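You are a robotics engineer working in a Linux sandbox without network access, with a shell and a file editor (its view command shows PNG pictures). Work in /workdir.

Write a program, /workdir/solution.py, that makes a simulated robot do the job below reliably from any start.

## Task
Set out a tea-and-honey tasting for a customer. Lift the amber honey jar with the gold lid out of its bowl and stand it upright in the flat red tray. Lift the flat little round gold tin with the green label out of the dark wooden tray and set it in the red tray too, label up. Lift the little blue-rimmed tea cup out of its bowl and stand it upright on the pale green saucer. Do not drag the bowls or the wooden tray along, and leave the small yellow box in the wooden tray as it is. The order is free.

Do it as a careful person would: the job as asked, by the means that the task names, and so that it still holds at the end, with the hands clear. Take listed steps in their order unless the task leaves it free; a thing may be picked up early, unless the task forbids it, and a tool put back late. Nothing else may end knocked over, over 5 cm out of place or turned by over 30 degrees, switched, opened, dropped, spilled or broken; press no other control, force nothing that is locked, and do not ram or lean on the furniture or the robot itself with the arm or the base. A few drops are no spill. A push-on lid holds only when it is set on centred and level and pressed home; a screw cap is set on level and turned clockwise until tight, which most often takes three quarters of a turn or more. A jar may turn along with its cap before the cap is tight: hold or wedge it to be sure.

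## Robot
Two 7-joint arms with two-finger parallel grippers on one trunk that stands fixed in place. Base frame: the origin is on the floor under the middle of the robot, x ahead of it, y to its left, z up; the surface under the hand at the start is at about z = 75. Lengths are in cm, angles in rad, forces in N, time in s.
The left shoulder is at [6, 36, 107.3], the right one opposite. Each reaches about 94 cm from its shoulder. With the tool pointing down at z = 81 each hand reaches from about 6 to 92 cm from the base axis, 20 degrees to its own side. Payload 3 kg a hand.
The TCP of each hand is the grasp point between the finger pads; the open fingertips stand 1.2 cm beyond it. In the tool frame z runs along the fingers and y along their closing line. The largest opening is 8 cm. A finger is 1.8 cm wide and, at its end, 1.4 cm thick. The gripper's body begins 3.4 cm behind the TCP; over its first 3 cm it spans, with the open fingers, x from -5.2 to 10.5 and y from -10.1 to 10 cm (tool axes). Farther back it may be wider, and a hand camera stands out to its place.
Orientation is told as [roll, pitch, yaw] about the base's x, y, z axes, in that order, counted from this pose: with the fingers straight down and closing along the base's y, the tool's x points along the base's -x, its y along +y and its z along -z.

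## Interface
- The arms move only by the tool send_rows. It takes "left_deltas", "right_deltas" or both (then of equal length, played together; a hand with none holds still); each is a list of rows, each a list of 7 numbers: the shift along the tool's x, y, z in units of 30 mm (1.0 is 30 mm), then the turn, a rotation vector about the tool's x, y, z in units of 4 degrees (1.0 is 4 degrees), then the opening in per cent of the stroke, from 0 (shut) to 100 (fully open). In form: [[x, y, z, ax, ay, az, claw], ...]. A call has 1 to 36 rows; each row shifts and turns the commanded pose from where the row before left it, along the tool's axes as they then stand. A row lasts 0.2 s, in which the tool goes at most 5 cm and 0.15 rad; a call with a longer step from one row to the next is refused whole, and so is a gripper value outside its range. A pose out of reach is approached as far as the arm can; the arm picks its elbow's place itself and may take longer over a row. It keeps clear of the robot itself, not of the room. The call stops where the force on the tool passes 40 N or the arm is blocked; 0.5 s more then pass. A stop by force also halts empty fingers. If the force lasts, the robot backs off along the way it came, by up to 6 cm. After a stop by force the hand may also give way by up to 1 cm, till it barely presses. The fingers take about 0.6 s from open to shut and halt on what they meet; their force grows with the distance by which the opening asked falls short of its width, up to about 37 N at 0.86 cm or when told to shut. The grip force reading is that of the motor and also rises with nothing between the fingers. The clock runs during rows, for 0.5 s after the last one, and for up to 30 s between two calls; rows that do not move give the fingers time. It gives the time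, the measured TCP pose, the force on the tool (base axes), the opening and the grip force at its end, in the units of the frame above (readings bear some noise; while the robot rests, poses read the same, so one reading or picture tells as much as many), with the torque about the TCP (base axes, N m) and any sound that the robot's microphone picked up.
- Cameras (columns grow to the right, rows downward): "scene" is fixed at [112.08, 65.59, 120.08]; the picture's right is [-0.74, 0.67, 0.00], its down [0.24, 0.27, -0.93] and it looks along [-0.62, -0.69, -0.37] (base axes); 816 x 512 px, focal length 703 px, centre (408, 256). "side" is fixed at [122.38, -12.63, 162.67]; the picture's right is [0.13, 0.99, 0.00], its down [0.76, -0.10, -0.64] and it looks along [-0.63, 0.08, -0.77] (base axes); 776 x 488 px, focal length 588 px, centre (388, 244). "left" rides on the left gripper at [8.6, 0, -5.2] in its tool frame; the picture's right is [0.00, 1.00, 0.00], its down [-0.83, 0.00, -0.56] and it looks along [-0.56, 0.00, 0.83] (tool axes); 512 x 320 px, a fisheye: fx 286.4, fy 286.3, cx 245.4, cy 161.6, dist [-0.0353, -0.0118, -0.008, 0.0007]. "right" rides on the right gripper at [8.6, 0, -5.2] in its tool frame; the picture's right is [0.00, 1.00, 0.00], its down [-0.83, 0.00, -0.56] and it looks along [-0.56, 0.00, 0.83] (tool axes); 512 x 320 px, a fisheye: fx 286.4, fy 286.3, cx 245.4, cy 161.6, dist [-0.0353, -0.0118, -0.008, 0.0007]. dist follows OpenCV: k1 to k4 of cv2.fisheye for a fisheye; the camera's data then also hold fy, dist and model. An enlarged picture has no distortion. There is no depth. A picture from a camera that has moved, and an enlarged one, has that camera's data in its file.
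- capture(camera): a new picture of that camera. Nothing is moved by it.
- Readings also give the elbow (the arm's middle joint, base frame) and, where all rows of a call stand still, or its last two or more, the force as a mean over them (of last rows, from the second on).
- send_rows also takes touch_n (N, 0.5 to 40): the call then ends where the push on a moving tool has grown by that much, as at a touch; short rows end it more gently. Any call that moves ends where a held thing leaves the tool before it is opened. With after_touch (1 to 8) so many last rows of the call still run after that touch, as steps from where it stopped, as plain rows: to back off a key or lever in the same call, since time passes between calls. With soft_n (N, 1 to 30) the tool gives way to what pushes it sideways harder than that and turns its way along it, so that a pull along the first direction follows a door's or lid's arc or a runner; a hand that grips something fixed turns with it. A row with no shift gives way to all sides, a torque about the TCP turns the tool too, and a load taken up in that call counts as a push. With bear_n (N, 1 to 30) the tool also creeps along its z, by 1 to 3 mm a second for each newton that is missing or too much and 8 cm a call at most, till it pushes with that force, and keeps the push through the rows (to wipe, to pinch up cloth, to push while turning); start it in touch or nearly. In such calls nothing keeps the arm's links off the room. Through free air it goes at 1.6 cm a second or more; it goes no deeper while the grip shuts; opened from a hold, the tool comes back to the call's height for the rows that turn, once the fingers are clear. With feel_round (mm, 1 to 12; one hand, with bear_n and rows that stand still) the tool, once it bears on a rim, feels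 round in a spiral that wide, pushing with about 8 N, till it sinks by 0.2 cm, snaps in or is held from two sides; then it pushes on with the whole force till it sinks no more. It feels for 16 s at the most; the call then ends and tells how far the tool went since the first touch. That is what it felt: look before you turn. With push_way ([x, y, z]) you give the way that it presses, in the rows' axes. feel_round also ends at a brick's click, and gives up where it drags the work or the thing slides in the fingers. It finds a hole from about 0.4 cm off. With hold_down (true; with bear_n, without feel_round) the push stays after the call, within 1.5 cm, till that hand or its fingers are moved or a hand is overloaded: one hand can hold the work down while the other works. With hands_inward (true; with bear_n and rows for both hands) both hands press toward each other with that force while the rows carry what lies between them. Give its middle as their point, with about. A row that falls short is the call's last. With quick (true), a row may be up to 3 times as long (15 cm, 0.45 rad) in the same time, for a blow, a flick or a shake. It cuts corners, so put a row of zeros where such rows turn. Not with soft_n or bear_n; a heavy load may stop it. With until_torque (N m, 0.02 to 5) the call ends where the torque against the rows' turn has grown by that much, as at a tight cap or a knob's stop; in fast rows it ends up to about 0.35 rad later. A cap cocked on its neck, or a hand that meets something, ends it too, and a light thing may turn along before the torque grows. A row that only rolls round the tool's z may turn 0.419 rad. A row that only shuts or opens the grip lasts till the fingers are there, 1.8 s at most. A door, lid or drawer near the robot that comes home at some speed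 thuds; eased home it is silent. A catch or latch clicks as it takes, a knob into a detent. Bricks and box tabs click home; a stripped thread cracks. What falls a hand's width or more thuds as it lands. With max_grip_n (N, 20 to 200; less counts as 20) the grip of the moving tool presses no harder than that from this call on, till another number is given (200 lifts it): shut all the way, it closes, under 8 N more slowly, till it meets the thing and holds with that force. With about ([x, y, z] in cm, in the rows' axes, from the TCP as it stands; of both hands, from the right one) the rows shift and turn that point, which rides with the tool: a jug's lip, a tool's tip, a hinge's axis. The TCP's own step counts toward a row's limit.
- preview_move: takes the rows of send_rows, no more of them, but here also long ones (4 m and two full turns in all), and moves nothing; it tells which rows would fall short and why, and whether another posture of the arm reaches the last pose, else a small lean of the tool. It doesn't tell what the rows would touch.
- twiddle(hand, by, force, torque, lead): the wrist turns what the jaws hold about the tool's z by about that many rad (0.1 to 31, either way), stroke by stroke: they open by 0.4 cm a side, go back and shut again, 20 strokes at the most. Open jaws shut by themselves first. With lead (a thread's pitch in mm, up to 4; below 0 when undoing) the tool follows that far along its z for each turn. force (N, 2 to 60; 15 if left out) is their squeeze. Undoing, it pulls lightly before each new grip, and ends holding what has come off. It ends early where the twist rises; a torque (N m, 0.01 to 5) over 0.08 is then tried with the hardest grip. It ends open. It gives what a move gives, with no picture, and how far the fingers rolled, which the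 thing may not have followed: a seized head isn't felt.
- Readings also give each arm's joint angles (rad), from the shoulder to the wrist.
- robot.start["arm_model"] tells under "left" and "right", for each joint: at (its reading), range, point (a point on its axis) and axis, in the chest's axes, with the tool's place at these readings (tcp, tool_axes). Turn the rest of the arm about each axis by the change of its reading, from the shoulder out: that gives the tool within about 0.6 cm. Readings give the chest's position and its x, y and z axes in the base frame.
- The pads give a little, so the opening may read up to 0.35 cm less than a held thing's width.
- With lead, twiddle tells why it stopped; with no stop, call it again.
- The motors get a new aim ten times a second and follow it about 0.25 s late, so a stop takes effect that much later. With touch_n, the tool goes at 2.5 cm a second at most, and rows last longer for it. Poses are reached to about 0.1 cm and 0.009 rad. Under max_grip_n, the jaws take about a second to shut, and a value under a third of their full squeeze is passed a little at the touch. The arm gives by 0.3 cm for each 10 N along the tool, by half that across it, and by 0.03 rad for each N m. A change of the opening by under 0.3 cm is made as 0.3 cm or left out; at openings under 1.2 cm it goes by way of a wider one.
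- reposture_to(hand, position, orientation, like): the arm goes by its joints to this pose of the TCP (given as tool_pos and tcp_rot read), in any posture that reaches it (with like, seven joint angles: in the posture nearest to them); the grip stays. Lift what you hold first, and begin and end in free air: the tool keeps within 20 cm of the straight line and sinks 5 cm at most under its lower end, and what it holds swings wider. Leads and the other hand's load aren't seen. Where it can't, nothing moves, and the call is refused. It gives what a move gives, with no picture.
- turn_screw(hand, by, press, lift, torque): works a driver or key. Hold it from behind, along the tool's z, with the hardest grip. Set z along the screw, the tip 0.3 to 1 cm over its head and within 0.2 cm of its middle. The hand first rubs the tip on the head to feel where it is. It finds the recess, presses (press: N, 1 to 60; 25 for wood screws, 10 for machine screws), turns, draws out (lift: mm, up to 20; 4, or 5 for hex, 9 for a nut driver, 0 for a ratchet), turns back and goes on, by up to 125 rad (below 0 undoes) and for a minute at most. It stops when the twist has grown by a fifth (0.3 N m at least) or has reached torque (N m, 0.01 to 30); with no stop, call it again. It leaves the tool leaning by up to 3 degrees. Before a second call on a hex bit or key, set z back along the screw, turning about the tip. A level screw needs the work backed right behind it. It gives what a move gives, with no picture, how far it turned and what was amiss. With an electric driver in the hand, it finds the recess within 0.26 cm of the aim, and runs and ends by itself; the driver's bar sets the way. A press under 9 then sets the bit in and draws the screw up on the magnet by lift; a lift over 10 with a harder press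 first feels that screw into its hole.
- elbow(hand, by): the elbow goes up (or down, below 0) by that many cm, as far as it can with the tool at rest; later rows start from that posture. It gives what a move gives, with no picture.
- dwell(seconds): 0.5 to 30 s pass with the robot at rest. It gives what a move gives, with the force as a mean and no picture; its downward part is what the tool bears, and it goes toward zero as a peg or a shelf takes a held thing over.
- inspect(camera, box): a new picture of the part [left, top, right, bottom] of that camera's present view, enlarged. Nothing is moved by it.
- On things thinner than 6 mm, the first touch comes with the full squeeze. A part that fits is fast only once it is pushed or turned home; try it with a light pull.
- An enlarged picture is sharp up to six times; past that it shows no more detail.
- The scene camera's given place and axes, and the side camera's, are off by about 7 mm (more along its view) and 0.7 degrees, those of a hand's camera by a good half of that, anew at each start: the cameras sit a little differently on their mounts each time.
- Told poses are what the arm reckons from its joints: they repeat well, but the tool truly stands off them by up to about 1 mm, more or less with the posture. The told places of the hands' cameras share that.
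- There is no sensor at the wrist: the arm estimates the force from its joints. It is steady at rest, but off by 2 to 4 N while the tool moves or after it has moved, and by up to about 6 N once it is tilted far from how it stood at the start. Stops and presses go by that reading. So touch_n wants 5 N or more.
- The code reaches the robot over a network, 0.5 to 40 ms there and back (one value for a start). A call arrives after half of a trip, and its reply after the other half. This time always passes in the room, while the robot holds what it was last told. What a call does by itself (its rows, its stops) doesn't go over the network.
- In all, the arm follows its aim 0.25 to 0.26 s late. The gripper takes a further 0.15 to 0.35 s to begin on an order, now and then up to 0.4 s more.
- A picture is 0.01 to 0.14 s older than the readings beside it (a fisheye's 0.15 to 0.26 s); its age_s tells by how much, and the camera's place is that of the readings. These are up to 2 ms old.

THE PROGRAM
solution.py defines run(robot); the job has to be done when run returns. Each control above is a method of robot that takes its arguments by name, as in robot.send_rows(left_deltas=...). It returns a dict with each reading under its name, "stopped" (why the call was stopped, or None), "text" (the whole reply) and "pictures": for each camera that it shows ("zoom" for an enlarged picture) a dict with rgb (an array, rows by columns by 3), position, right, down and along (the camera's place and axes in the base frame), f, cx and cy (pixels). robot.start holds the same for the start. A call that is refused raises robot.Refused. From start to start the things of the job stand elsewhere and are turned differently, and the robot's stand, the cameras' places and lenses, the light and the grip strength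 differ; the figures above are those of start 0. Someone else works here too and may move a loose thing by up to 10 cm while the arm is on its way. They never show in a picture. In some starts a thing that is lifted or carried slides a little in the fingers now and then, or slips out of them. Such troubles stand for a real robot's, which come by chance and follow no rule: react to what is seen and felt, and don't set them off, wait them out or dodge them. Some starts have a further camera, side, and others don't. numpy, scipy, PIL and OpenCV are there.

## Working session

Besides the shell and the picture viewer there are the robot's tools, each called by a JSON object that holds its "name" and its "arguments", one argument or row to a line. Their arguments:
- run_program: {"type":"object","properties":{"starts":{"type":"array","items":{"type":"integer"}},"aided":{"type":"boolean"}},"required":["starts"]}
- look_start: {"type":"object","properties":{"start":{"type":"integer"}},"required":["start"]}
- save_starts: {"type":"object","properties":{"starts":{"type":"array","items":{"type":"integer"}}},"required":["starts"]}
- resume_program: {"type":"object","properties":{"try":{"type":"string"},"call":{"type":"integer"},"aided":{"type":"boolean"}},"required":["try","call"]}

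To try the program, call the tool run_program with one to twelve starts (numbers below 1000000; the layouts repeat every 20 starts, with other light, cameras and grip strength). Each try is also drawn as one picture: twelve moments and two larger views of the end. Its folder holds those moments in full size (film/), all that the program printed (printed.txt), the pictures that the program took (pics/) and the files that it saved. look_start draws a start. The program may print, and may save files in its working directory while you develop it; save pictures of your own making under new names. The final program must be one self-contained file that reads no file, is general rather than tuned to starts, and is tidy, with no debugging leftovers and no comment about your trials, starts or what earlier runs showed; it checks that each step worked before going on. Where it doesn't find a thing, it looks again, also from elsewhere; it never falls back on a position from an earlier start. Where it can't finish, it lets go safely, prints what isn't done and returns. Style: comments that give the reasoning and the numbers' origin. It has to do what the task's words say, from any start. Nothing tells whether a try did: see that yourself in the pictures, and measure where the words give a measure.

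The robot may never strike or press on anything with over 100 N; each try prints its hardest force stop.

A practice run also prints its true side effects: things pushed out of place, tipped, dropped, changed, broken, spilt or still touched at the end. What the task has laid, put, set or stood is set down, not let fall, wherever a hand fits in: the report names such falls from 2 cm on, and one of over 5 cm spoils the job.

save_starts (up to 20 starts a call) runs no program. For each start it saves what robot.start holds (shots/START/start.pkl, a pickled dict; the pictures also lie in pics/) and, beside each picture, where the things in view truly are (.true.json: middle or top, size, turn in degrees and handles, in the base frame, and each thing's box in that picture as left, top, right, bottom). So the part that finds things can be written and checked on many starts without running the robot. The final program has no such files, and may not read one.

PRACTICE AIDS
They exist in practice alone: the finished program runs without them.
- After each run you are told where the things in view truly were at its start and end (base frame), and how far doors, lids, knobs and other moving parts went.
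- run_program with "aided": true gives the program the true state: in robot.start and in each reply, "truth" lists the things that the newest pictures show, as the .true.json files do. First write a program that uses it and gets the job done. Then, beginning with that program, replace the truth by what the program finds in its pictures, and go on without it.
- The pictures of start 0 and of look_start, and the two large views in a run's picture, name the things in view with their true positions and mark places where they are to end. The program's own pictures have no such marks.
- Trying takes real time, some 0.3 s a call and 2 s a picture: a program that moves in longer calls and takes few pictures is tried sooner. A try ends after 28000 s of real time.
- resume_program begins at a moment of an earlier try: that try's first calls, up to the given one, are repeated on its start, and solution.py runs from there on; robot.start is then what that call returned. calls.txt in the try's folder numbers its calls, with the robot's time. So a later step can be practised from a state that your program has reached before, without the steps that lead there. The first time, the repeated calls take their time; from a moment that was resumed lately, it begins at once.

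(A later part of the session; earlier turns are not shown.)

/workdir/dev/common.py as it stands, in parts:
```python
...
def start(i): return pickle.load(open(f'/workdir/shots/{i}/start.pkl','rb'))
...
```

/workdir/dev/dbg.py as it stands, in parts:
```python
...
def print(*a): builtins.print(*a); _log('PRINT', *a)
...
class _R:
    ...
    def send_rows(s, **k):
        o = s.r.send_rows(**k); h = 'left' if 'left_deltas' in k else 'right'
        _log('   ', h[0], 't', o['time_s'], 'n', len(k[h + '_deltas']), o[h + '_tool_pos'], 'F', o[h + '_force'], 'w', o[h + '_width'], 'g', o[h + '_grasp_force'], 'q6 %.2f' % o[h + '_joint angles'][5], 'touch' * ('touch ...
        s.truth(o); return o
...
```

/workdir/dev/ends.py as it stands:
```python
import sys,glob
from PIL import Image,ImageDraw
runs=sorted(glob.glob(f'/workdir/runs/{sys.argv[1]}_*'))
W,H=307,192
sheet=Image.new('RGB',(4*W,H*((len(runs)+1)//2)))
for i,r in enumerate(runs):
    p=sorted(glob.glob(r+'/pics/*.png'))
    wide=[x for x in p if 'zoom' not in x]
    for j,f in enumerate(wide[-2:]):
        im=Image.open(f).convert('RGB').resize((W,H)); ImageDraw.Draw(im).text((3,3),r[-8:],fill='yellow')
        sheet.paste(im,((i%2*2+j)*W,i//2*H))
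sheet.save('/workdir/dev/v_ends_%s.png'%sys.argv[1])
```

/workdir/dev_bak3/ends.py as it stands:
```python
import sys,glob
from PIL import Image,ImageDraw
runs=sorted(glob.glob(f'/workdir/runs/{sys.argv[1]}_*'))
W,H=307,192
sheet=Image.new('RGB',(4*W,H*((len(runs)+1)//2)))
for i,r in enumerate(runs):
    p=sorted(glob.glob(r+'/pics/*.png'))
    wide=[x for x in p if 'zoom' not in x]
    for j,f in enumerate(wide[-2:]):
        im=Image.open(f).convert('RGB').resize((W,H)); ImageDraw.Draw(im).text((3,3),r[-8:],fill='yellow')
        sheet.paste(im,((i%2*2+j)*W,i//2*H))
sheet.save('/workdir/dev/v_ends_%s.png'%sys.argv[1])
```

```bash
cd /workdir; cat solution.py | sed -n 950,1360p
```

```text
        self.overviews = []      # the first wide pictures, for a first idea of where things are
        self.snags = []          # where the fingers met something on their way to the present thing
        self.missed_at = 0 * UP  # where a thing last failed to show from just above
        self.lifted = set()      # what has been in the hand
        self.dropped = set()     # what has slipped out of it and not been set down properly since
        self.done = set()        # what was seen on its goal at the last look

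    def others(self, kind):
        return [thing for thing in self.things.values() if thing.kind is not kind] + self.snags

    def use(self, arm):
        if self.arm not in (None, arm):
            self.arm.park()
        self.arm = arm
        return arm

    def arm_for(self, point, strictly=False):
        """The arm on that side; near the middle, the one that is at work already will mostly do."""
        if self.arm and not strictly and point[1] * self.arm.mirror > -16:
            return self.arm
        return self.use(self.arms[int(point[1] < 0)])

    # -- finding -----------------------------------------------------------------------------------

    def prepare(self):
        """Calibrate both cameras in place and colour, and take a first view of the counter."""
        for arm, station in zip(self.arms, STATIONS):
            self.use(arm).calibrate(station)
            arm.face(station, 38, 25 * DEG)
            arm.gains = white_balance(arm.picture(), station + [10, 0, 0])  # well in from the counter's edge
            self.overviews.append(arm.picture())

    def hints(self, kind, pictures):
        """Where within reach wide pictures suggest that a thing is, the likeliest first."""
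        if kind.circle:
            least, found = 0.08, [
                guess for picture in pictures for raised in (0.4, 1.9)  # in a tray, in a bowl
                for guess in guess_circles(picture, kind, at_height(picture.place, COUNTER + raised + kind.height),
                                           36, count=3)]
        elif kind is WOOD_TRAY:  # shadows and the robot's foot are as dark, but the tin stands in it
            return [Thing(kind, at_height(self.things[TIN].top, COUNTER + kind.height))] if TIN in self.things else []
        else:
            least, found = 0.4, [find_patch(picture, kind, at_height(picture.place, COUNTER + kind.height), 38)
                                 for picture in pictures]
        hints = []
        for score, guess in sorted(found, key=lambda guess: -guess[0]):
            in_reach = min(np.linalg.norm((guess.top - arm.shoulder)[:2]) for arm in self.arms) < 92
            if score > least and in_reach and all(np.linalg.norm(guess.top - hint.top) > 4 for hint in hints):
                hints.append(guess)
        return hints[:3]

    def examine_flat(self, guess, roll):
        """Look down on a tray or saucer within 11 of the guess. Returns it as measured, or None."""
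        kind, arm = guess.kind, self.arm_for(guess.top, strictly=roll > 0)
        arm.face(guess.top, 28, (5 if roll else 22) * DEG, roll)
        picture = arm.picture(hiders=[thing.hull(0.3) for thing in self.things.values() if thing.kind is JAR])
        coloured, thing = find_patch(picture, kind, guess.top, 11)
        thing, edged = fit_outline([picture], thing)
        if coloured < 0.2 or edged < GOOD_FIT:
            return None
        if kind is WOOD_TRAY:
            coloured, box = find_patch(picture, BOX, thing.foot + (kind.floor + BOX.height) * UP, 4.5)
            if coloured < 0.4:
                return None
            self.things[BOX] = box
        return thing

    def examine_round(self, guess, roll):
        """Look closely at a tin, jar or cup within 4 of the guess. Returns it as measured, or None."""
        kind, arm = guess.kind, self.arm_for(guess.top, strictly=roll > 0)
        tilt = (0 if roll else 12) * DEG  # a slanting view shows a lean best
        arm.face(guess.top, 26, tilt, roll)
        picture = arm.picture(guess.top, kind.radius + 5)
        if kind is not JAR:  # its gold is too much like the counter
            guess = centred(picture, guess, kind.radius + 5) or guess
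        thing = guess = measure([picture], guess, 4 if kind is JAR else 2, LEANING)
        if guess and guess.lean > 0:  # one view leaves two ways in which a circle may lean
            for more in np.array([28, -24]) * DEG:
                arm.face(guess.top, 26, tilt + more, roll)
                thing = measure([picture, arm.picture(guess.top, kind.radius + 3)], guess, 1.5, LEANING)
                if thing:
                    break
        if not thing:
            return None
        # A bowl's sloping sides keep a thing in its middle, and off the counter.
        bowl, in_bowl = HOME_OF[kind], kind not in self.lifted and thing.foot[2] > COUNTER + 0.3
        if kind is not TIN and (in_bowl or bowl not in self.things):
            self.things[bowl] = Thing(bowl, at_height(thing.foot, COUNTER + bowl.height))
        return thing

    def examine_fallen(self, guess, roll):
        """Look for the jar on its side, its lid within 14 of the guess. Returns it as measured, or None."""
        seal, pictures = Thing(SEAL, at_height(guess.top, COUNTER + 2 * JAR.radius)), []
        tin = [thing.hull(0.5) for thing in self.things.values() if thing.kind is TIN]  # it has a seal too
        for tilt, radius in ((14, 14), (0, 9), (30, 9)):  # one view to find the seal, two to measure it
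            self.arm.face(seal.top, 26, (tilt if roll else tilt + 12) * DEG, roll)
            pictures.append(self.arm.picture(seal.top, radius, tin))
            seal = centred(pictures[-1], seal, radius)
            if not seal:
                return None
        return measure_fallen(pictures[1:], seal.top - 2 * UP)

    def guesses(self, kind):
        """Where, and with what roll, to look for a thing: at its last place, around it, then everywhere."""
        last = self.things.get(kind)
        first = [last] if last else self.hints(kind, self.overviews)
        yield from ((guess, 0.0) for guess in first)
        for roll in np.array([0, 90, 180, 270] if first else []) * DEG:
            self.arm_for(first[0].top, strictly=True).face(first[0].top, 28, 5 * DEG, roll)
            near = [guess for guess in self.hints(kind, [self.arm.picture()])
                    if 3 < np.linalg.norm(guess.top - first[0].top) < 16]
            yield from ((guess, roll) for guess in near + first[:bool(roll)])
        for station in STATIONS:
            self.arm_for(station, strictly=True).face(station, 34, 22 * DEG)
            yield from ((guess, 0.0) for guess in self.hints(kind, [self.arm.picture()]))

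    def locate(self, kind):
        for guess, roll in self.guesses(kind):
            thing = (self.examine_round if kind.circle else self.examine_flat)(guess, roll)
            if not thing and kind is JAR and kind in self.lifted:
                thing = self.examine_fallen(guess, roll)
            if thing:
                if np.linalg.norm(thing.top - self.things.get(kind, thing).top) > 0.7:
                    self.snags = []  # it may have been this thing that the fingers met
                self.things[kind] = thing
                return thing
        raise Stuck(f"the {kind.name} was not found")

    def note(self, kind):
        """Look for something that the hand merely has to keep clear of."""
        try:
            self.locate(kind)
        except (Setback, Stuck) as trouble:
            print(f"Going on, though {trouble}.")

    # -- picking up --------------------------------------------------------------------------------

    def places(self, kind, target):
        return (places_on if target.kind is GOAL_OF[kind] else place_in)(target, kind, self.others(kind))

    def plan(self, thing, target):
        """The cheapest way to pick a thing that also lets it be stood on the target, or None."""
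        things, (tops, costs) = self.others(thing.kind), self.places(thing.kind, target)
        # Where the hand cannot lean as far as the tin does, it takes it askew; let go, it sinks flat.
        slacks = (0, 18, 35) if thing.kind is TIN and thing.lean > 0 else (0,)
        arms = sorted(self.arms, key=lambda arm: np.linalg.norm(thing.top - arm.shoulder))
        for arm, slack in product(arms, slacks):
            taken, options = righted(thing, slack * DEG), []
            for grip in SWINGS if thing.fallen else grips_for(thing.kind):
                if sum(option[0] < grip.cost + 0.5 for option in options) >= 2:
                    break  # the remaining grips can hardly do better
                if slack and (grip.opening < 6.2 or grip.depth < 0.4):
                    continue  # askew it is 6 wide, and that only about its middle
                cost, *pick = best_pose(arm, grip, taken.top, things, taken.axis)
                if np.isfinite(cost):
                    more, *place = best_pose(arm, hanging(grip, pick[1]), tops, things, costs=costs)
                    options.append((grip.cost + cost + more, grip, pick, place))
            for cost, grip, pick, place in sorted(options, key=lambda option: option[0])[:10]:
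                if np.isfinite(cost) and self.use(arm).can_follow([arm.raised(*pick), pick, place]):
                    return Plan(arm, grip, taken.axis, *pick, target.kind)
        return None

    def choose(self, thing, goal):
        """A plan that takes a thing to its goal, or at least to where it is easier to grip; or None."""
        home = self.things.get(HOME_OF[thing.kind])
        if not home:
            return None
        if thing.kind is TIN and stands_on(thing, home) and abs(home.local(thing.top)[1]) > 0.9:
            # No finger fits in between it and its tray's long wall, so it is first slid clear.
            turn = attitude(home.yaw, 0.0)  # closing across the tray, the fingers keep off the box
            return Plan(self.arms[int(thing.top[1] < 0)], PINCH, UP, thing.top - turn @ PINCH.top, turn, home.kind)
        return self.plan(thing, goal) or (self.plan(thing, home) if thing.lean > 0 else None)

    def approach(self, thing, plan):
        """Hover just off a thing and measure it again. From so near, the camera's error hardly counts."""
        arm = self.use(plan.arm)
        arm.travel(plan.tcp + plan.grip.stroke * plan.axis, plan.turn, plan.grip.opening)
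        if thing.fallen:
            return thing  # its lid is no guide then
        seen = measure([arm.picture(thing.top, thing.kind.radius + 2)], thing, 2, [thing.axis])
        if seen and thing.lean > 0:
            return seen
        if seen and np.linalg.norm(seen.top - thing.top) < 0.8:
            return replace(thing, top=at_height(seen.top, thing.top[2]))
        if np.linalg.norm(thing.top - self.missed_at) < 0.5:
            return thing  # it has since been seen here again, so it is this view that is at fault
        self.missed_at = thing.top
        raise Setback(f"the {thing.kind.name} does not show where it was")

    def pick(self, thing, plan):
        arm, grip, tcp, turn = plan.arm, plan.grip, plan.tcp, plan.turn
        arm.move([(tcp + (grip.stroke - 1) * plan.axis, turn)])
        for _ in range(2):  # one touch may be the force estimate's doing; a second is real
            if arm.move([(tcp, turn)], step=0.4, touch=TOUCH) or np.linalg.norm(arm.tcp - tcp) < 0.4:
                break
            arm.shift(0.5 * plan.axis)
        else:
            self.snags += [Thing(SNAG, arm.tcp + turn @ [0, side * (grip.opening / 2 + 1.2), TIP])
                           for side in (-1, 1) if not grip.inside]
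            arm.move([(tcp + grip.stroke * plan.axis, turn)], step=1.0)
            raise Setback(f"the hand met something on its way in to the {thing.kind.name}")
        # A thing that is taken askew hangs lower, and counts as an upright one that has sagged.
        top = tcp + turn @ grip.top
        droop = ((top - thing.hull()) @ plan.axis).max() - thing.kind.height
        grip = hanging(grip, turn)
        self.held = Held(thing.kind, grip, grip.top + (tcp - arm.tcp - droop * plan.axis) @ turn,
                         askew=droop > 0.2 or thing.fallen)
        self.snags = []
        self.lifted.add(thing.kind)
        arm.set_opening(CUP_SPREAD if grip.inside else 0.0)
        self.check_hold()

    # -- carrying and setting down -----------------------------------------------------------------

    def load(self):
        """The held thing as it hangs in the hand now."""
        arm, held = self.arm, self.held
        return Thing(held.kind, arm.tcp + arm.turn @ held.top, arm.turn @ held.grip.axis)

    def check_hold(self):
        arm, load = self.arm, self.load()
        if self.held.grip.inside:
            holding = CUP_ENTRY + 0.2 < arm.width < CUP_SPREAD - 0.12
        else:  # a jar that has sagged hangs by its lid, which is 0.8 narrower
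            holding = -1.3 < arm.width - 2 * load.kind.radius < 0.5 and arm.squeeze > 8
        if not holding:
            self.held = None
            self.dropped.add(load.kind)
            self.things[load.kind] = Thing(load.kind, at_height(load.top, COUNTER + 0.5 + load.kind.height))
            raise Setback(f"the {load.kind.name} is not in the fingers")

    def watch_load(self):
        """Check the hold and look whether the load has sagged. Returns the picture."""
        self.check_hold()
        picture = self.arm.picture()
        drop = None if self.held.kind is CUP else sag(picture, self.load())
        if drop is not None and drop > 0.3:
            self.held.top = self.held.top - drop * self.held.grip.axis
        return picture

    def goal_moved(self, goal):
        """Look past the load at its goal. If that is no longer where it was, note its new place."""
        arm, picture = self.arm, self.watch_load()
        if goal.kind is not GOAL_OF[self.held.kind]:
            return False
        for stepped_back in (False, True):
            picture.hide([thing.hull(0.3) for thing in [self.load(), *self.others(self.held.kind)]
                          if thing.kind in GOAL_OF])
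            coloured, seen = find_patch(picture, goal.kind, goal.top, 14, before=goal)
            if coloured > 0.15:
                if not stepped_back and (np.linalg.norm(seen.top - goal.top)
                                         + 10 * abs(np.sin(seen.yaw - goal.yaw))) < 0.9:
                    return False
                for thing in self.others(self.held.kind):
                    if thing.kind in GOAL_OF and stands_on(thing, goal):  # it has gone along
                        thing.top = seen.top + seen.axes @ goal.local(thing.top)
                self.things[goal.kind] = seen
                return True
            if not stepped_back:  # the only side that the camera does not see is behind the hand
                self.carry(arm.tcp - 7 * unit(at_height(arm.turn[:, 0], 0)), arm.turn, goal.top[2])
                picture = self.watch_load()
        raise Setback(f"the {goal.kind.name} is out of sight")

    def carry(self, tcp, turn, above=COUNTER):
        """Lift the load and take it low to over this pose, halting now and then to see how it hangs."""
        arm, load = self.arm, self.load()
        kind = load.kind
        way = low_way(kind, load.top, tcp + turn @ self.held.top, self.others(kind))
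        way[:, 2] = np.maximum(way[:, 2], above + CARRY_GAP[kind])
        upright = tipped(load.axis).T @ arm.turn
        rolls = np.linspace(arm.roll(arm.tcp, upright), arm.roll(tcp, turn), len(way))
        turns = attitude(arm.bearing(way) + arm.mirror * rolls, self.held.grip.tilt)
        lowest = min(load.hull()[:, 2].min(), load.top[2] - kind.height)  # as it hangs, or once it is upright
        free = arm.shift((way[0, 2] - lowest) * UP, step=1.5)
        for leg in np.array_split(np.arange(len(way)), -(-len(way) // 7)):
            self.watch_load()
            free = free and arm.move([(way[i] + kind.height * UP - turns[i] @ self.held.top, turns[i])
                                      for i in range(max(leg[0] - 1, 0), leg[-1] + 1)], step=2.6, rest=1)
        self.check_hold()
        if not free:
            raise Setback(f"the hand was stopped while carrying the {kind.name}")

    def lower(self, goal):
        """Lower the load till it stands. False if its goal was moved from under it meanwhile."""
        arm, floor = self.arm, COUNTER + goal.kind.floor
        for _ in range(5):
            height = arm.tcp[2]
            # Short rows, since a stop takes effect a quarter of a second late.
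            touched = not arm.shift(min(floor - 0.7 - self.load().foot[2], -1.2) * UP, step=0.14, touch=TOUCH)
            if self.goal_moved(goal):
                return False
            # A touch well above the floor may be the force estimate's doing, unless it comes again at once.
            if touched and (self.load().foot[2] < floor + 0.4 or height - arm.tcp[2] < 0.3):
                break
        else:
            raise Setback(f"nothing was felt under the {self.held.kind.name}")
        if self.load().foot[2] > floor + 2:  # in its narrow bowl, the jar stands 1.2 high
            raise Setback(f"something is in the way under the {self.held.kind.name}")
        return True

    def release(self):
        load, held = self.load(), self.held
        self.things[load.kind], self.held = replace(load, axis=UP), None
        if not held.askew:
            self.dropped.discard(load.kind)
        self.arm.set_opening(held.grip.opening)
        self.arm.shift(5 * UP, step=1.2)

    def slide(self, onto):
        """Slide the load, barely lifted, to the roomiest place in its tray."""
        arm, (tops, _) = self.arm, self.places(self.held.kind, self.things[onto])
        way = at_height(tops[0] - self.load().top, 0)
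        arm.move([(arm.tcp + by, arm.turn) for by in (0.25 * UP, 0.25 * UP + way, way)], step=0.5)
        self.check_hold()
        self.release()

    def deliver(self, onto):
        """Stand the load on or in this kind of thing, following that if it is moved."""
        kind = self.held.kind
        for _ in range(6):
            target = self.things[onto]
            tops, costs = self.places(kind, target)
            cost, tcp, turn = best_pose(self.arm, self.held.grip, tops, self.others(kind), costs=costs)
            if np.isinf(cost):
                break
            self.carry(tcp, turn)
            if not self.goal_moved(target) and self.lower(target):
                return self.release()
        raise Setback(f"there is no place for the {kind.name} within reach")

    def let_go(self):
        """Get rid of a load safely: back where it came from, or failing that on whatever is beneath it."""
        try:
            if self.held:
                self.deliver(HOME_OF[self.held.kind])
        except Setback:
            if self.held:
                self.arm.shift((COUNTER - self.load().foot[2]) * UP, step=0.14, touch=TOUCH)
                self.release()

    # -- the whole ---------------------------------------------------------------------------------

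    def bring(self, thing, goal):
        """Pick a thing up and take it toward its goal. False if no grip fits it."""
        for _ in range(3):  # plan anew if the close look shows it to lean otherwise
            plan, planned = self.choose(thing, goal), thing
            if not plan:
                return False
            thing = self.things[thing.kind] = self.approach(planned, plan)
            if np.linalg.norm(thing.top - planned.top) < 0.8 and thing.axis @ planned.axis > np.cos(7 * DEG):
                break
        self.pick(thing, replace(plan, tcp=plan.tcp + thing.top - planned.top))
        (self.slide if plan.grip is PINCH else self.deliver)(plan.onto)
        return True

    def attempt(self, kind):
        """Look at a thing and its goal. True if it stands there; else try once to bring it there."""
        self.done.discard(kind)
        goal = self.locate(GOAL_OF[kind])
        thing = self.locate(kind)
        in_place = stands_on(thing, goal)
        if not in_place or kind in self.dropped:
            if goal.kind is RED_TRAY:  # what stands in it already, and the tray that lies on the way
                for other in [*self.done - {CUP}, WOOD_TRAY]:
                    self.note(other)
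            if self.bring(seated(thing, self.others(kind)), goal):
                return False
        if not in_place:
            raise Stuck(f"no grip fits the {kind.name}")
        self.done.add(kind)
        return True

    def settle(self, kind):
        """Keep at a thing till it is seen to stand on its goal. Returns whether it stood there at once."""
        self.snags = []
        for attempt in range(ATTEMPTS):
            try:
                if self.attempt(kind):
                    return attempt == 0
            except Setback as setback:
                print(f"Looking again, as {setback}.")
                self.let_go()
            except Stuck as reason:
                print(f"Leaving the {kind.name} for now, as {reason}.")
                break
        return False

    def run(self):
        self.prepare()
        for kind in (CUP, JAR):  # the hand has to keep clear of them and their bowls from the first
            self.note(kind)
        # The job ends with a round in which all is seen in place without being touched.
        for _ in range(3):
            if all([self.settle(kind) for kind in GOAL_OF]):
                break
        self.arm.park()


def run(robot):
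    job = Job(robot)
    try:
        job.run()
    except (Setback, robot.Refused) as trouble:
        print(f"Giving up: {trouble}")
        job.let_go()
    for kind, goal in GOAL_OF.items():
        if kind not in job.done:
            print(f"Not done: the {kind.name} does not stand on the {goal.name}.")
```

View /workdir/dev/v_036_start29988.png

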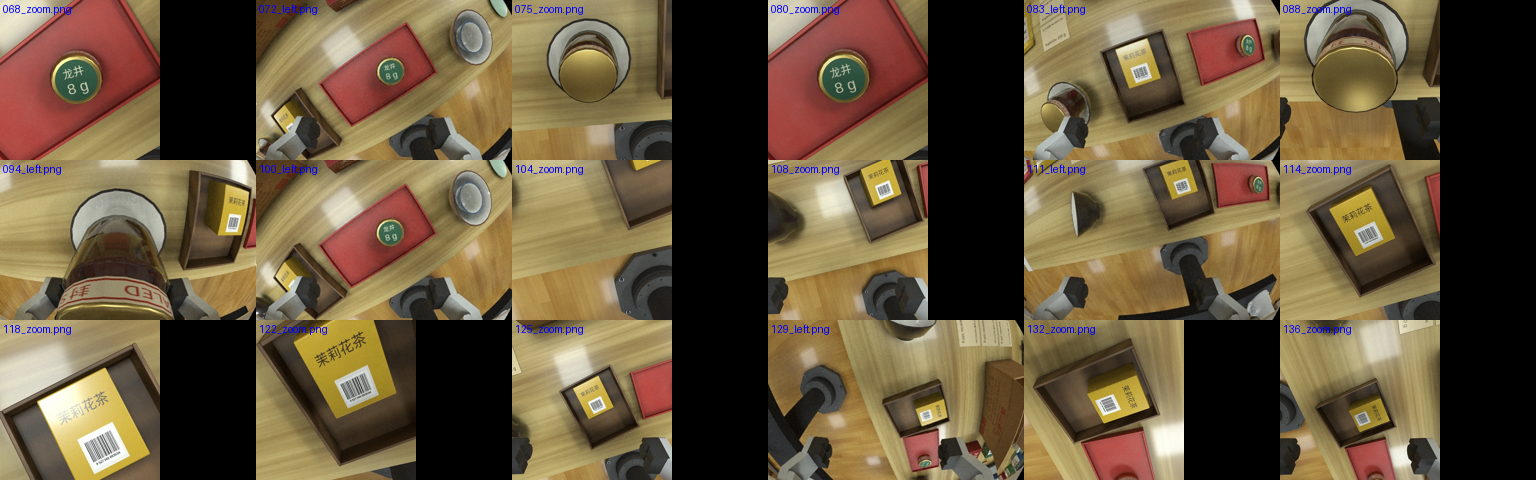

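```bash
cd /workdir; cat > solution.py <<'EOF'
def run(robot):
    print(robot.start["text"])
    print(robot.start.get("stopped"))
    for cam in ("scene", "side"):
        r = robot.capture(camera=cam)
        for t in r.get("truth", []):
            if any(k in str(t.get("name")) for k in ("jar", "bowl")):
                print(t)
EOF
```

```text
(no output)
```

{"name": "resume_program", "arguments": {
  "try": "036_start29988",
  "call": 78,
  "aided": true
}}

```text
start 29988: the program ran to its end; ended at 112 s after 2 calls; force stops 0; side effects: bowl black tipped; farm honey tipped; farm honey on the floor; bowl black was pushed out of place; farm honey was dropped, not set down; picture: runs/037_start29988/film.png
truly, at the start (base frame, cm): honey jar middle [74.0, 29.4, 81.6], turned -90.0 degrees; void card tray bed top [74.0, -10.0, 75.4], turned -90.0 degrees; sample tea tin middle [70.0, 12.3, 76.9], turned -90.0 degrees; tea cup middle [71.0, -30.6, 77.8], turned -90.0 degrees; saucer middle [73.5, -52.7, 75.6], turned 99.0 degrees; tea sample box middle [77.3, 12.3, 77.6], turned -90.0 degrees; tea bowl middle [71.0, -30.6, 77.9], turned -90.0 degrees; tin tray middle [74.0, 12.3, 76.5], turned -90.0 degrees; tea bowl middle [74.0, 29.4, 77.9], turned -90.0 degrees; open gift box front flap middle [96.2, 7.0, 91.2], turned to 100.0 degrees (shut 0.0, open 170.0); void card tray middle [74.0, -10.0, 75.6], turned -90.0 degrees
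truly, at the end (base frame, cm): honey jar middle [49.9, 19.7, 34.0], turned -156.0 degrees; void card tray bed top [74.0, -10.0, 75.4], turned -90.0 degrees; sample tea tin middle [73.9, -13.0, 76.9], turned -109.0 degrees; tea cup middle [71.0, -30.6, 77.8], turned -90.0 degrees; saucer middle [73.5, -52.7, 75.6], turned 99.0 degrees; tea sample box middle [77.6, 11.0, 77.6], turned -82.0 degrees; tea bowl middle [75.6, 33.1, 78.7], turned -74.0 degrees; tin tray middle [74.4, 10.4, 76.5], turned -81.0 degrees; tea box sleeve middle [92.0, 30.0, 75.1], turned -92.0 degrees; open gift box front flap middle [96.2, 7.0, 91.2], turned to 100.0 degrees (shut 0.0, open 170.0); void card tray middle [74.0, -10.0, 75.6], turned -90.0 degrees; tea box sleeve middle [99.5, 29.6, 75.1], turned -92.0 degrees; open gift box middle [103.0, 7.0, 81.5], turned -90.0 degrees; tea bowl middle [71.0, -30.6, 77.9], turned -90.0 degrees; unsealed tea pouch middle [100.0, 43.0, 75.5]; tea box sleeve middle [107.0, 29.2, 75.1], turned -90.0 degrees
truly, parts that move: open gift box front flap turns from 0 (shut) to 170 (open) degrees: 100 at the start, 100 to 100 on the way, 100 at the end; open gift box rear flap turns from 0 (shut) to 170 (open) degrees: 100 at the start, 100 to 100 on the way, 100 at the end; tea scale tare key slides from 0 (shut) to 2 (open) mm: -0 at the start, -0 to -0 on the way, -0 at the end
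time_s: 112.4
left_tool_pos: [68.54, 20.54, 89.36]
left_tcp_rot: [-0.002, 0.089, 2.943]
left_force: [1.0, -0.2, -0.3]
left_ft_torque: [-0.05, 0.04, -0.03]
left_width: 2.05
left_grasp_force: 0.0
left_joint angles: [0.016, 0.483, 0.239, 1.92, -0.185, 0.668, -2.976]
left_elbow: [27.71, 33.69, 131.61]
right_tool_pos: [54.05, -55.98, 103.03]
right_tcp_rot: [0.002, -0.003, 2.705]
right_force: [1.3, 0.3, 0.6]
right_ft_torque: [-0.18, -0.01, 0.19]
right_width: 7.99
right_grasp_force: 0.0
right_joint angles: [-0.262, -0.033, -0.131, 2.218, -0.007, 0.96, -3.094]
right_elbow: [12.6, -38.9, 139.19]
left joints allow a turn about the tool's z of: [1.047, -5.76]
chest position: [-0.0, -0.0, 107.3]
chest axes: [[1.0, -0.0001, 0.0001], [0.0001, 1.0, 0.0], [-0.0001, 0.0, 1.0]]
stopped in row 8 (left hand): the held thing left the tool; the commanded pose is now the measured one
stopped in row 8 (left hand): the held thing left the tool; the commanded pose is now the measured one
{'name': 'honey jar', 'centre': [51.4, 19.8, 47.4], 'size': [7.2, 7.2, 9.5], 'yaw': -154.0, 'tilt': 111, 'foot_top_z': [41.1, 53.7]}
{'name': 'tea bowl', 'centre': [75.6, 33.3, 78.7], 'size': [11.2, 11.2, 5.9], 'yaw': -73.0, 'tilt': 55, 'foot_top_z': [70.9, 86.4]}
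{'name': 'tea bowl', 'centre': [71.0, -30.6, 77.9], 'size': [11.2, 11.2, 5.9], 'yaw': -90.0, 'tilt': 0, 'foot_top_z': [75.0, 80.9]}
{'name': 'honey jar', 'centre': [50.2, 19.7, 36.9], 'size': [7.2, 7.2, 9.5], 'yaw': -155.0, 'tilt': 98, 'foot_top_z': [32.1, 41.7]}
{'name': 'tea bowl', 'centre': [75.6, 33.2, 78.7], 'size': [11.2, 11.2, 5.9], 'yaw': -74.0, 'tilt': 53, 'foot_top_z': [71.0, 86.4]}
{'name': 'tea bowl', 'centre': [71.0, -30.6, 77.9], 'size': [11.2, 11.2, 5.9], 'yaw': -90.0, 'tilt': 0, 'foot_top_z': [75.0, 80.9]}
```

```bash
cd /workdir; cat > solution.py <<'EOF'
import numpy as np
from scipy.spatial.transform import Rotation
def run(robot):
    s = robot.start
    tcp = np.array(s["left_tool_pos"]); turn = Rotation.from_euler("xyz", s["left_tcp_rot"]).as_matrix() @ np.diag([-1, 1, -1])
    d = (np.array([68.54, 20.54, 89.36]) - tcp) / 7
    def show(r):
        c = robot.capture(camera="scene")
        print(r["time_s"], r["left_tool_pos"], r["left_width"], r["left_grasp_force"], r["left_force"], r.get("stopped"),
              [(t["centre"], t["tilt"], t["foot_top_z"]) for t in c["truth"] if t["name"] == "honey jar" or (t["name"] == "tea bowl" and t["centre"][1] > 0)])
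    show(s)
    for i in range(7):
        r = robot.send_rows(left_deltas=[list(d @ turn / 3) + [0, 0, 0, 0]])
        show(r)
        if r["stopped"]: break
EOF
```

```text
(no output)
```

{"name": "resume_program", "arguments": {
  "try": "036_start29988",
  "call": 77,
  "aided": true
}}

```text
start 29988: the program ran to its end; ended at 115 s after 11 calls; force stops 0; side effects: farm honey tipped; farm honey on the floor; farm honey was dropped, not set down; picture: runs/038_start29988/film.png
truly, at the start (base frame, cm): honey jar middle [74.0, 29.4, 81.6], turned -90.0 degrees; void card tray bed top [74.0, -10.0, 75.4], turned -90.0 degrees; sample tea tin middle [70.0, 12.3, 76.9], turned -90.0 degrees; tea cup middle [71.0, -30.6, 77.8], turned -90.0 degrees; saucer middle [73.5, -52.7, 75.6], turned 99.0 degrees; tea sample box middle [77.3, 12.3, 77.6], turned -90.0 degrees; tea bowl middle [71.0, -30.6, 77.9], turned -90.0 degrees; tin tray middle [74.0, 12.3, 76.5], turned -90.0 degrees; tea bowl middle [74.0, 29.4, 77.9], turned -90.0 degrees; open gift box front flap middle [96.2, 7.0, 91.2], turned to 100.0 degrees (shut 0.0, open 170.0); void card tray middle [74.0, -10.0, 75.6], turned -90.0 degrees
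truly, at the end (base frame, cm): honey jar middle [59.3, 22.5, 78.4], turned -45.0 degrees; void card tray bed top [74.0, -10.0, 75.4], turned -90.0 degrees; sample tea tin middle [73.9, -13.0, 76.9], turned -109.0 degrees; tea cup middle [71.0, -30.6, 77.8], turned -90.0 degrees; saucer middle [73.5, -52.7, 75.6], turned 99.0 degrees; tea sample box middle [77.3, 11.9, 77.6], turned -87.0 degrees; tea bowl middle [73.1, 31.9, 78.5], turned -108.0 degrees; tin tray middle [74.0, 11.5, 76.5], turned -87.0 degrees; tea box sleeve middle [92.0, 30.0, 75.1], turned -92.0 degrees; open gift box front flap middle [96.2, 7.0, 91.2], turned to 100.0 degrees (shut 0.0, open 170.0); tea box sleeve middle [99.5, 29.6, 75.1], turned -92.0 degrees; void card tray middle [74.0, -10.0, 75.6], turned -90.0 degrees; unsealed tea pouch middle [100.0, 43.0, 75.5]; open gift box middle [103.0, 7.0, 81.5], turned -90.0 degrees; tea box sleeve middle [107.0, 29.2, 75.1], turned -90.0 degrees; tea bowl middle [71.0, -30.6, 77.9], turned -90.0 degrees
truly, parts that move: open gift box front flap turns from 0 (shut) to 170 (open) degrees: 100 at the start, 100 to 100 on the way, 100 at the end; open gift box rear flap turns from 0 (shut) to 170 (open) degrees: 100 at the start, 100 to 100 on the way, 100 at the end; tea scale tare key slides from 0 (shut) to 2 (open) mm: -0 at the start, -0 to -0 on the way, -0 at the end
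110.2 [74.03, 29.34, 89.36] 7.03 37.2 [0.7, 0.8, -4.5] None [([74.0, 29.4, 87.2], 0, [82.4, 92.0]), ([74.0, 29.4, 77.9], 0, [75.0, 80.9])]
111.2 [73.34, 28.13, 89.37] 7.03 37.1 [1.4, 2.0, -4.7] None [([73.3, 28.1, 87.2], 0, [82.4, 92.0]), ([74.0, 29.4, 77.9], 0, [75.0, 80.9])]
112.0 [72.53, 26.86, 89.33] 7.03 37.0 [1.9, 0.5, -4.7] None [([72.5, 26.9, 87.2], 0, [82.4, 91.9]), ([74.0, 29.4, 77.9], 0, [75.0, 80.9])]
113.5 [71.71, 25.51, 89.35] 7.03 37.3 [0.7, 0.0, -4.1] None [([71.6, 25.5, 87.2], 0, [82.4, 91.9]), ([74.0, 29.4, 77.9], 0, [75.0, 80.9])]
114.2 [71.0, 24.26, 89.33] 6.14 0.0 [0.1, 0.7, -0.1] None [([67.7, 20.2, 80.6], 44, [73.9, 87.3]), ([71.9, 27.9, 78.8], 53, [71.1, 86.4])]
114.7 [70.88, 24.14, 89.41] 4.39 0.1 [0.8, 0.4, 0.6] stopped in row 1 (left hand): the held thing left the tool; the commanded pose is now the measured one [([59.3, 22.5, 78.4], 97, [73.0, 83.8]), ([73.1, 31.9, 78.5], 16, [73.5, 83.5])]
```

```bash
cd /workdir; cp dev/final_036.py solution.py; cat dev/x_resume.py; echo ------; cat dev/dbg.py; ls dev; grep -n "" runs/036_start27181/calls.txt | sed -n 66,92p
```

```text
# dev test: go on from a resumed moment in which the jar has just fallen
_run2 = run
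def run(robot):
    s0 = pickle.load(open('/workdir/shots/0/start.pkl', 'rb'))
    robot.start.setdefault('arm_model', s0['arm_model']); robot.start.setdefault('pictures', {})
    for h in ('left', 'right'): robot.start['pictures'][h] = robot.capture(camera=h)['pictures'][h]
    _run2(robot)
def _r(s):
    s.prepare(); s.locate(CUP); red = s.locate(RED_TRAY); s.locate(TIN); s.done |= {TIN, CUP}; s.lifted |= {TIN, JAR}; s.dropped |= {JAR}
    s.things[WOOD_TRAY] = Thing(WOOD_TRAY, at_height(red.top + [0, 22.3, 0], 78))
    s.things[HOME_OF[JAR]] = Thing(HOME_OF[JAR], at_height(red.top + [0, 39.3, 0], 80.9))
    s.things[JAR] = Thing(JAR, at_height(red.top + [-5.4, 25 if red.top[0] < 71 else 30.4, 0], 85))
    s.settle(JAR)
Job.run = _r
------


# ---- development wrapper (not part of the final program)
import builtins, pickle, functools, time as _time
np.set_printoptions(precision=2, suppress=True, linewidth=200)
_LOG = open('log.txt', 'w')
def _log(*a): builtins.print(*a, file=_LOG, flush=True)
def print(*a): builtins.print(*a); _log('PRINT', *a)
_N = {'honey jar':'jar','sample tea tin':'tin','tea cup':'cup','saucer':'saucer','void card tray':'red','tin tray':'wood','tea sample box':'box','tea bowl':'bowl'}
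class _R:
    def __init__(s, r): s.r = r; s.start = r.start; s.Refused = r.Refused; s.n = 0; s.prev = {}; s.truth(r.start)
    def truth(s, o):
        for t in o.get('truth') or []:
            if t['name'] in _N:
                k = _N[t['name']] + ('LR'[t['centre'][1] < 0] if t['name'] == 'tea bowl' else ''); v = np.r_[t['centre'], t['tilt'] / 10]
                if k not in s.prev or abs(v - s.prev[k]).max() > .15: _log('      T', k, t['centre'], 'tilt', t['tilt'], 'z', t['foot_top_z'], 'yaw', t['yaw']); s.prev[k] = v
    def send_rows(s, **k):
        o = s.r.send_rows(**k); h = 'left' if 'left_deltas' in k else 'right'
        _log('   ', h[0], 't', o['time_s'], 'n', len(k[h + '_deltas']), o[h + '_tool_pos'], 'F', o[h + '_force'], 'w', o[h + '_width'], 'g', o[h + '_grasp_force'], 'q6 %.2f' % o[h + '_joint angles'][5], 'touch' * ('touch_n' in k), (o['stopped'] or '')[:90], *[l[:200] for l in o['text'].split('\n') if 'reach' in l or 'sound' in l or 'heard' in l])
        s.truth(o); return o
    def preview_move(s, **k):
        o = s.r.preview_move(**k)
        if 'short' in o['text']: _log('    preview', o['text'][:200])
        return o
    def __getattr__(s, n): return getattr(s.r, n)
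def _fmt(x):
    if isinstance(x, Thing): return '<%s %s lean %.0f@%.0f yaw %.0f>' % (x.kind.name, x.top, x.lean / DEG, np.arctan2(x.axis[1], x.axis[0]) / DEG, x.yaw / DEG)
    if isinstance(x, Plan): return _fmt([x.arm, x.grip, x.tcp, x.turn, 'ax%.0f' % (lean_of(x.axis) / DEG) + ' ' + x.onto.name])
    if isinstance(x, Kind): return x.name
    if isinstance(x, Arm): return x.side
    if isinstance(x, Grip): return 'G(%.0f d%.2f o%.1f%s)' % (x.tilt / DEG, x.depth, x.opening, ' a%.1f' % x.ahead)
    if isinstance(x, Picture): return 'pic%s' % getattr(x, 'n', '')
    if isinstance(x, np.ndarray): return 'R(h%.0f t%.0f)' % (np.arctan2(x[1, 0], x[0, 0]) / DEG, np.arccos(min(1, -x[2, 2])) / DEG) if x.shape == (3, 3) else str(x) if x.size < 5 else 'arr%s' % (x.shape,)
    if isinstance(x, (list, tuple)): return '[' + ' '.join(map(_fmt, x[:5])) + ']'
    if isinstance(x, float): return '%.2f' % x
    return '' if isinstance(x, Job) else str(x)
def _wrap(f, pre=False):
    @functools.wraps(f)
    def g(*a, **k):
        if pre: _log(f.__name__, *map(_fmt, a))
        t = _time.process_time(); o = f(*a, **k)
        if not pre: _log(f.__name__, *map(_fmt, a[:2]), '->', _fmt(o), '(%.1fs)' % (_time.process_time() - t))
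        return o
    return g
for _n in ('examine_flat', 'examine_round', 'plan', 'approach', 'hints'): setattr(Job, _n, _wrap(getattr(Job, _n)))
for _n in ('carry', 'lower', 'release', 'let_go', 'settle'): setattr(Job, _n, _wrap(getattr(Job, _n), True))
sag = _wrap(sag); _fo = fit_outline
def fit_outline(p, g, **k):
    o = _fo(p, g, **k)
    if not g.kind.circle: _log('share %.2f' % o[1])
    return o
_x = 0; camera_error = _wrap(camera_error); find_patch = _wrap(find_patch)
_pic = Arm.picture
def _picture(s, *a, **k):
    p = _pic(s, *a, **k); s.robot.n += 1; p.n = s.robot.n; _log('    pic', p.n, 'zoom' if a else '')
    d = dict(p.shot); d['rgb'] = cv2.imencode('.png', d['rgb'][:, :, ::-1])[1]
    pickle.dump(dict(shot=d, shift=s.turn @ s.camera_error, gains=s.gains, tcp=s.tcp, turn=s.turn, width=s.width, hidden=np.packbits(np.isnan(p.light))), open('q%03d.pkl' % p.n, 'wb'))
    return p
Arm.picture = _picture
_run = run
def run(robot): _run(_R(robot))
cal.py
col.py
common.py
dbg.py
e1.py
e2.py
e3.py
e4.py
e5.py
ed.py
ends.py
final_024.py
final_036.py
h.py
lg.sh
lg2.sh
lib0.py
lib1.py
m_left.png
m_right.png
m_scene.png
m_side.png
mk.sh
mos.py
pads.py
s1_head.py
s2_vision.py
s3_arm.py
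s4_plan.py
s5_job.py
sheet.py
sm.sh
sq.py
t1.py
t10.py
t11.py
t12.py
t13.py
t2.py
t20.py
t21.py
t22.py
t3.py
t4.py
t5.py
t6.py
t7.py
t8.py
t9.py
v1.png
v2.png
v3.png
v_025_start153.png
v_025_start156.png
v_029_start999019.png
v_036_start29988.png
v_152.png
v_ends_024.png
v_ends_025.png
v_lying.png
v_seal.png
v_sealmap.png
x_drop.py
x_drop_jar.py
x_drop_tin.py
x_move.py
x_pinch.py
x_resume.py
x_unwind.py
66:66 100.2 s inspect
67:67 104.3 s send_rows
68:68 105.4 s send_rows
69:69 105.5 s capture
70:70 106.0 s preview_move
71:71 107.8 s send_rows
72:72 109.3 s send_rows
73:73 109.3 s inspect
74:74 110.3 s send_rows
75:75 113.5 s send_rows
76:76 115.6 s send_rows
77:77 117.1 s send_rows
78:78 117.1 s capture
79:79 119.2 s send_rows
80:80 119.3 s capture
81:81 121.4 s send_rows
82:82 121.5 s capture
83:83 123.6 s send_rows
84:84 123.7 s capture
85:85 125.8 s send_rows
86:86 125.9 s capture
87:87 130.9 s send_rows
88:88 130.9 s capture
89:89 133.3 s send_rows
90:90 134.8 s send_rows
91:91 135.9 s send_rows
92:92 137.3 s send_rows
```

```bash
cd /workdir; sed -i "s/p=sorted(glob.glob(r+'\/pics\/\*.png'))/p=sorted(glob.glob(r+'\/pics\/*.png'),key=lambda f:int(f.split('\/')[-1].split('_')[0]))/" dev/ends.py; python dev/ends.py 036
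```

```text
(no output)
```

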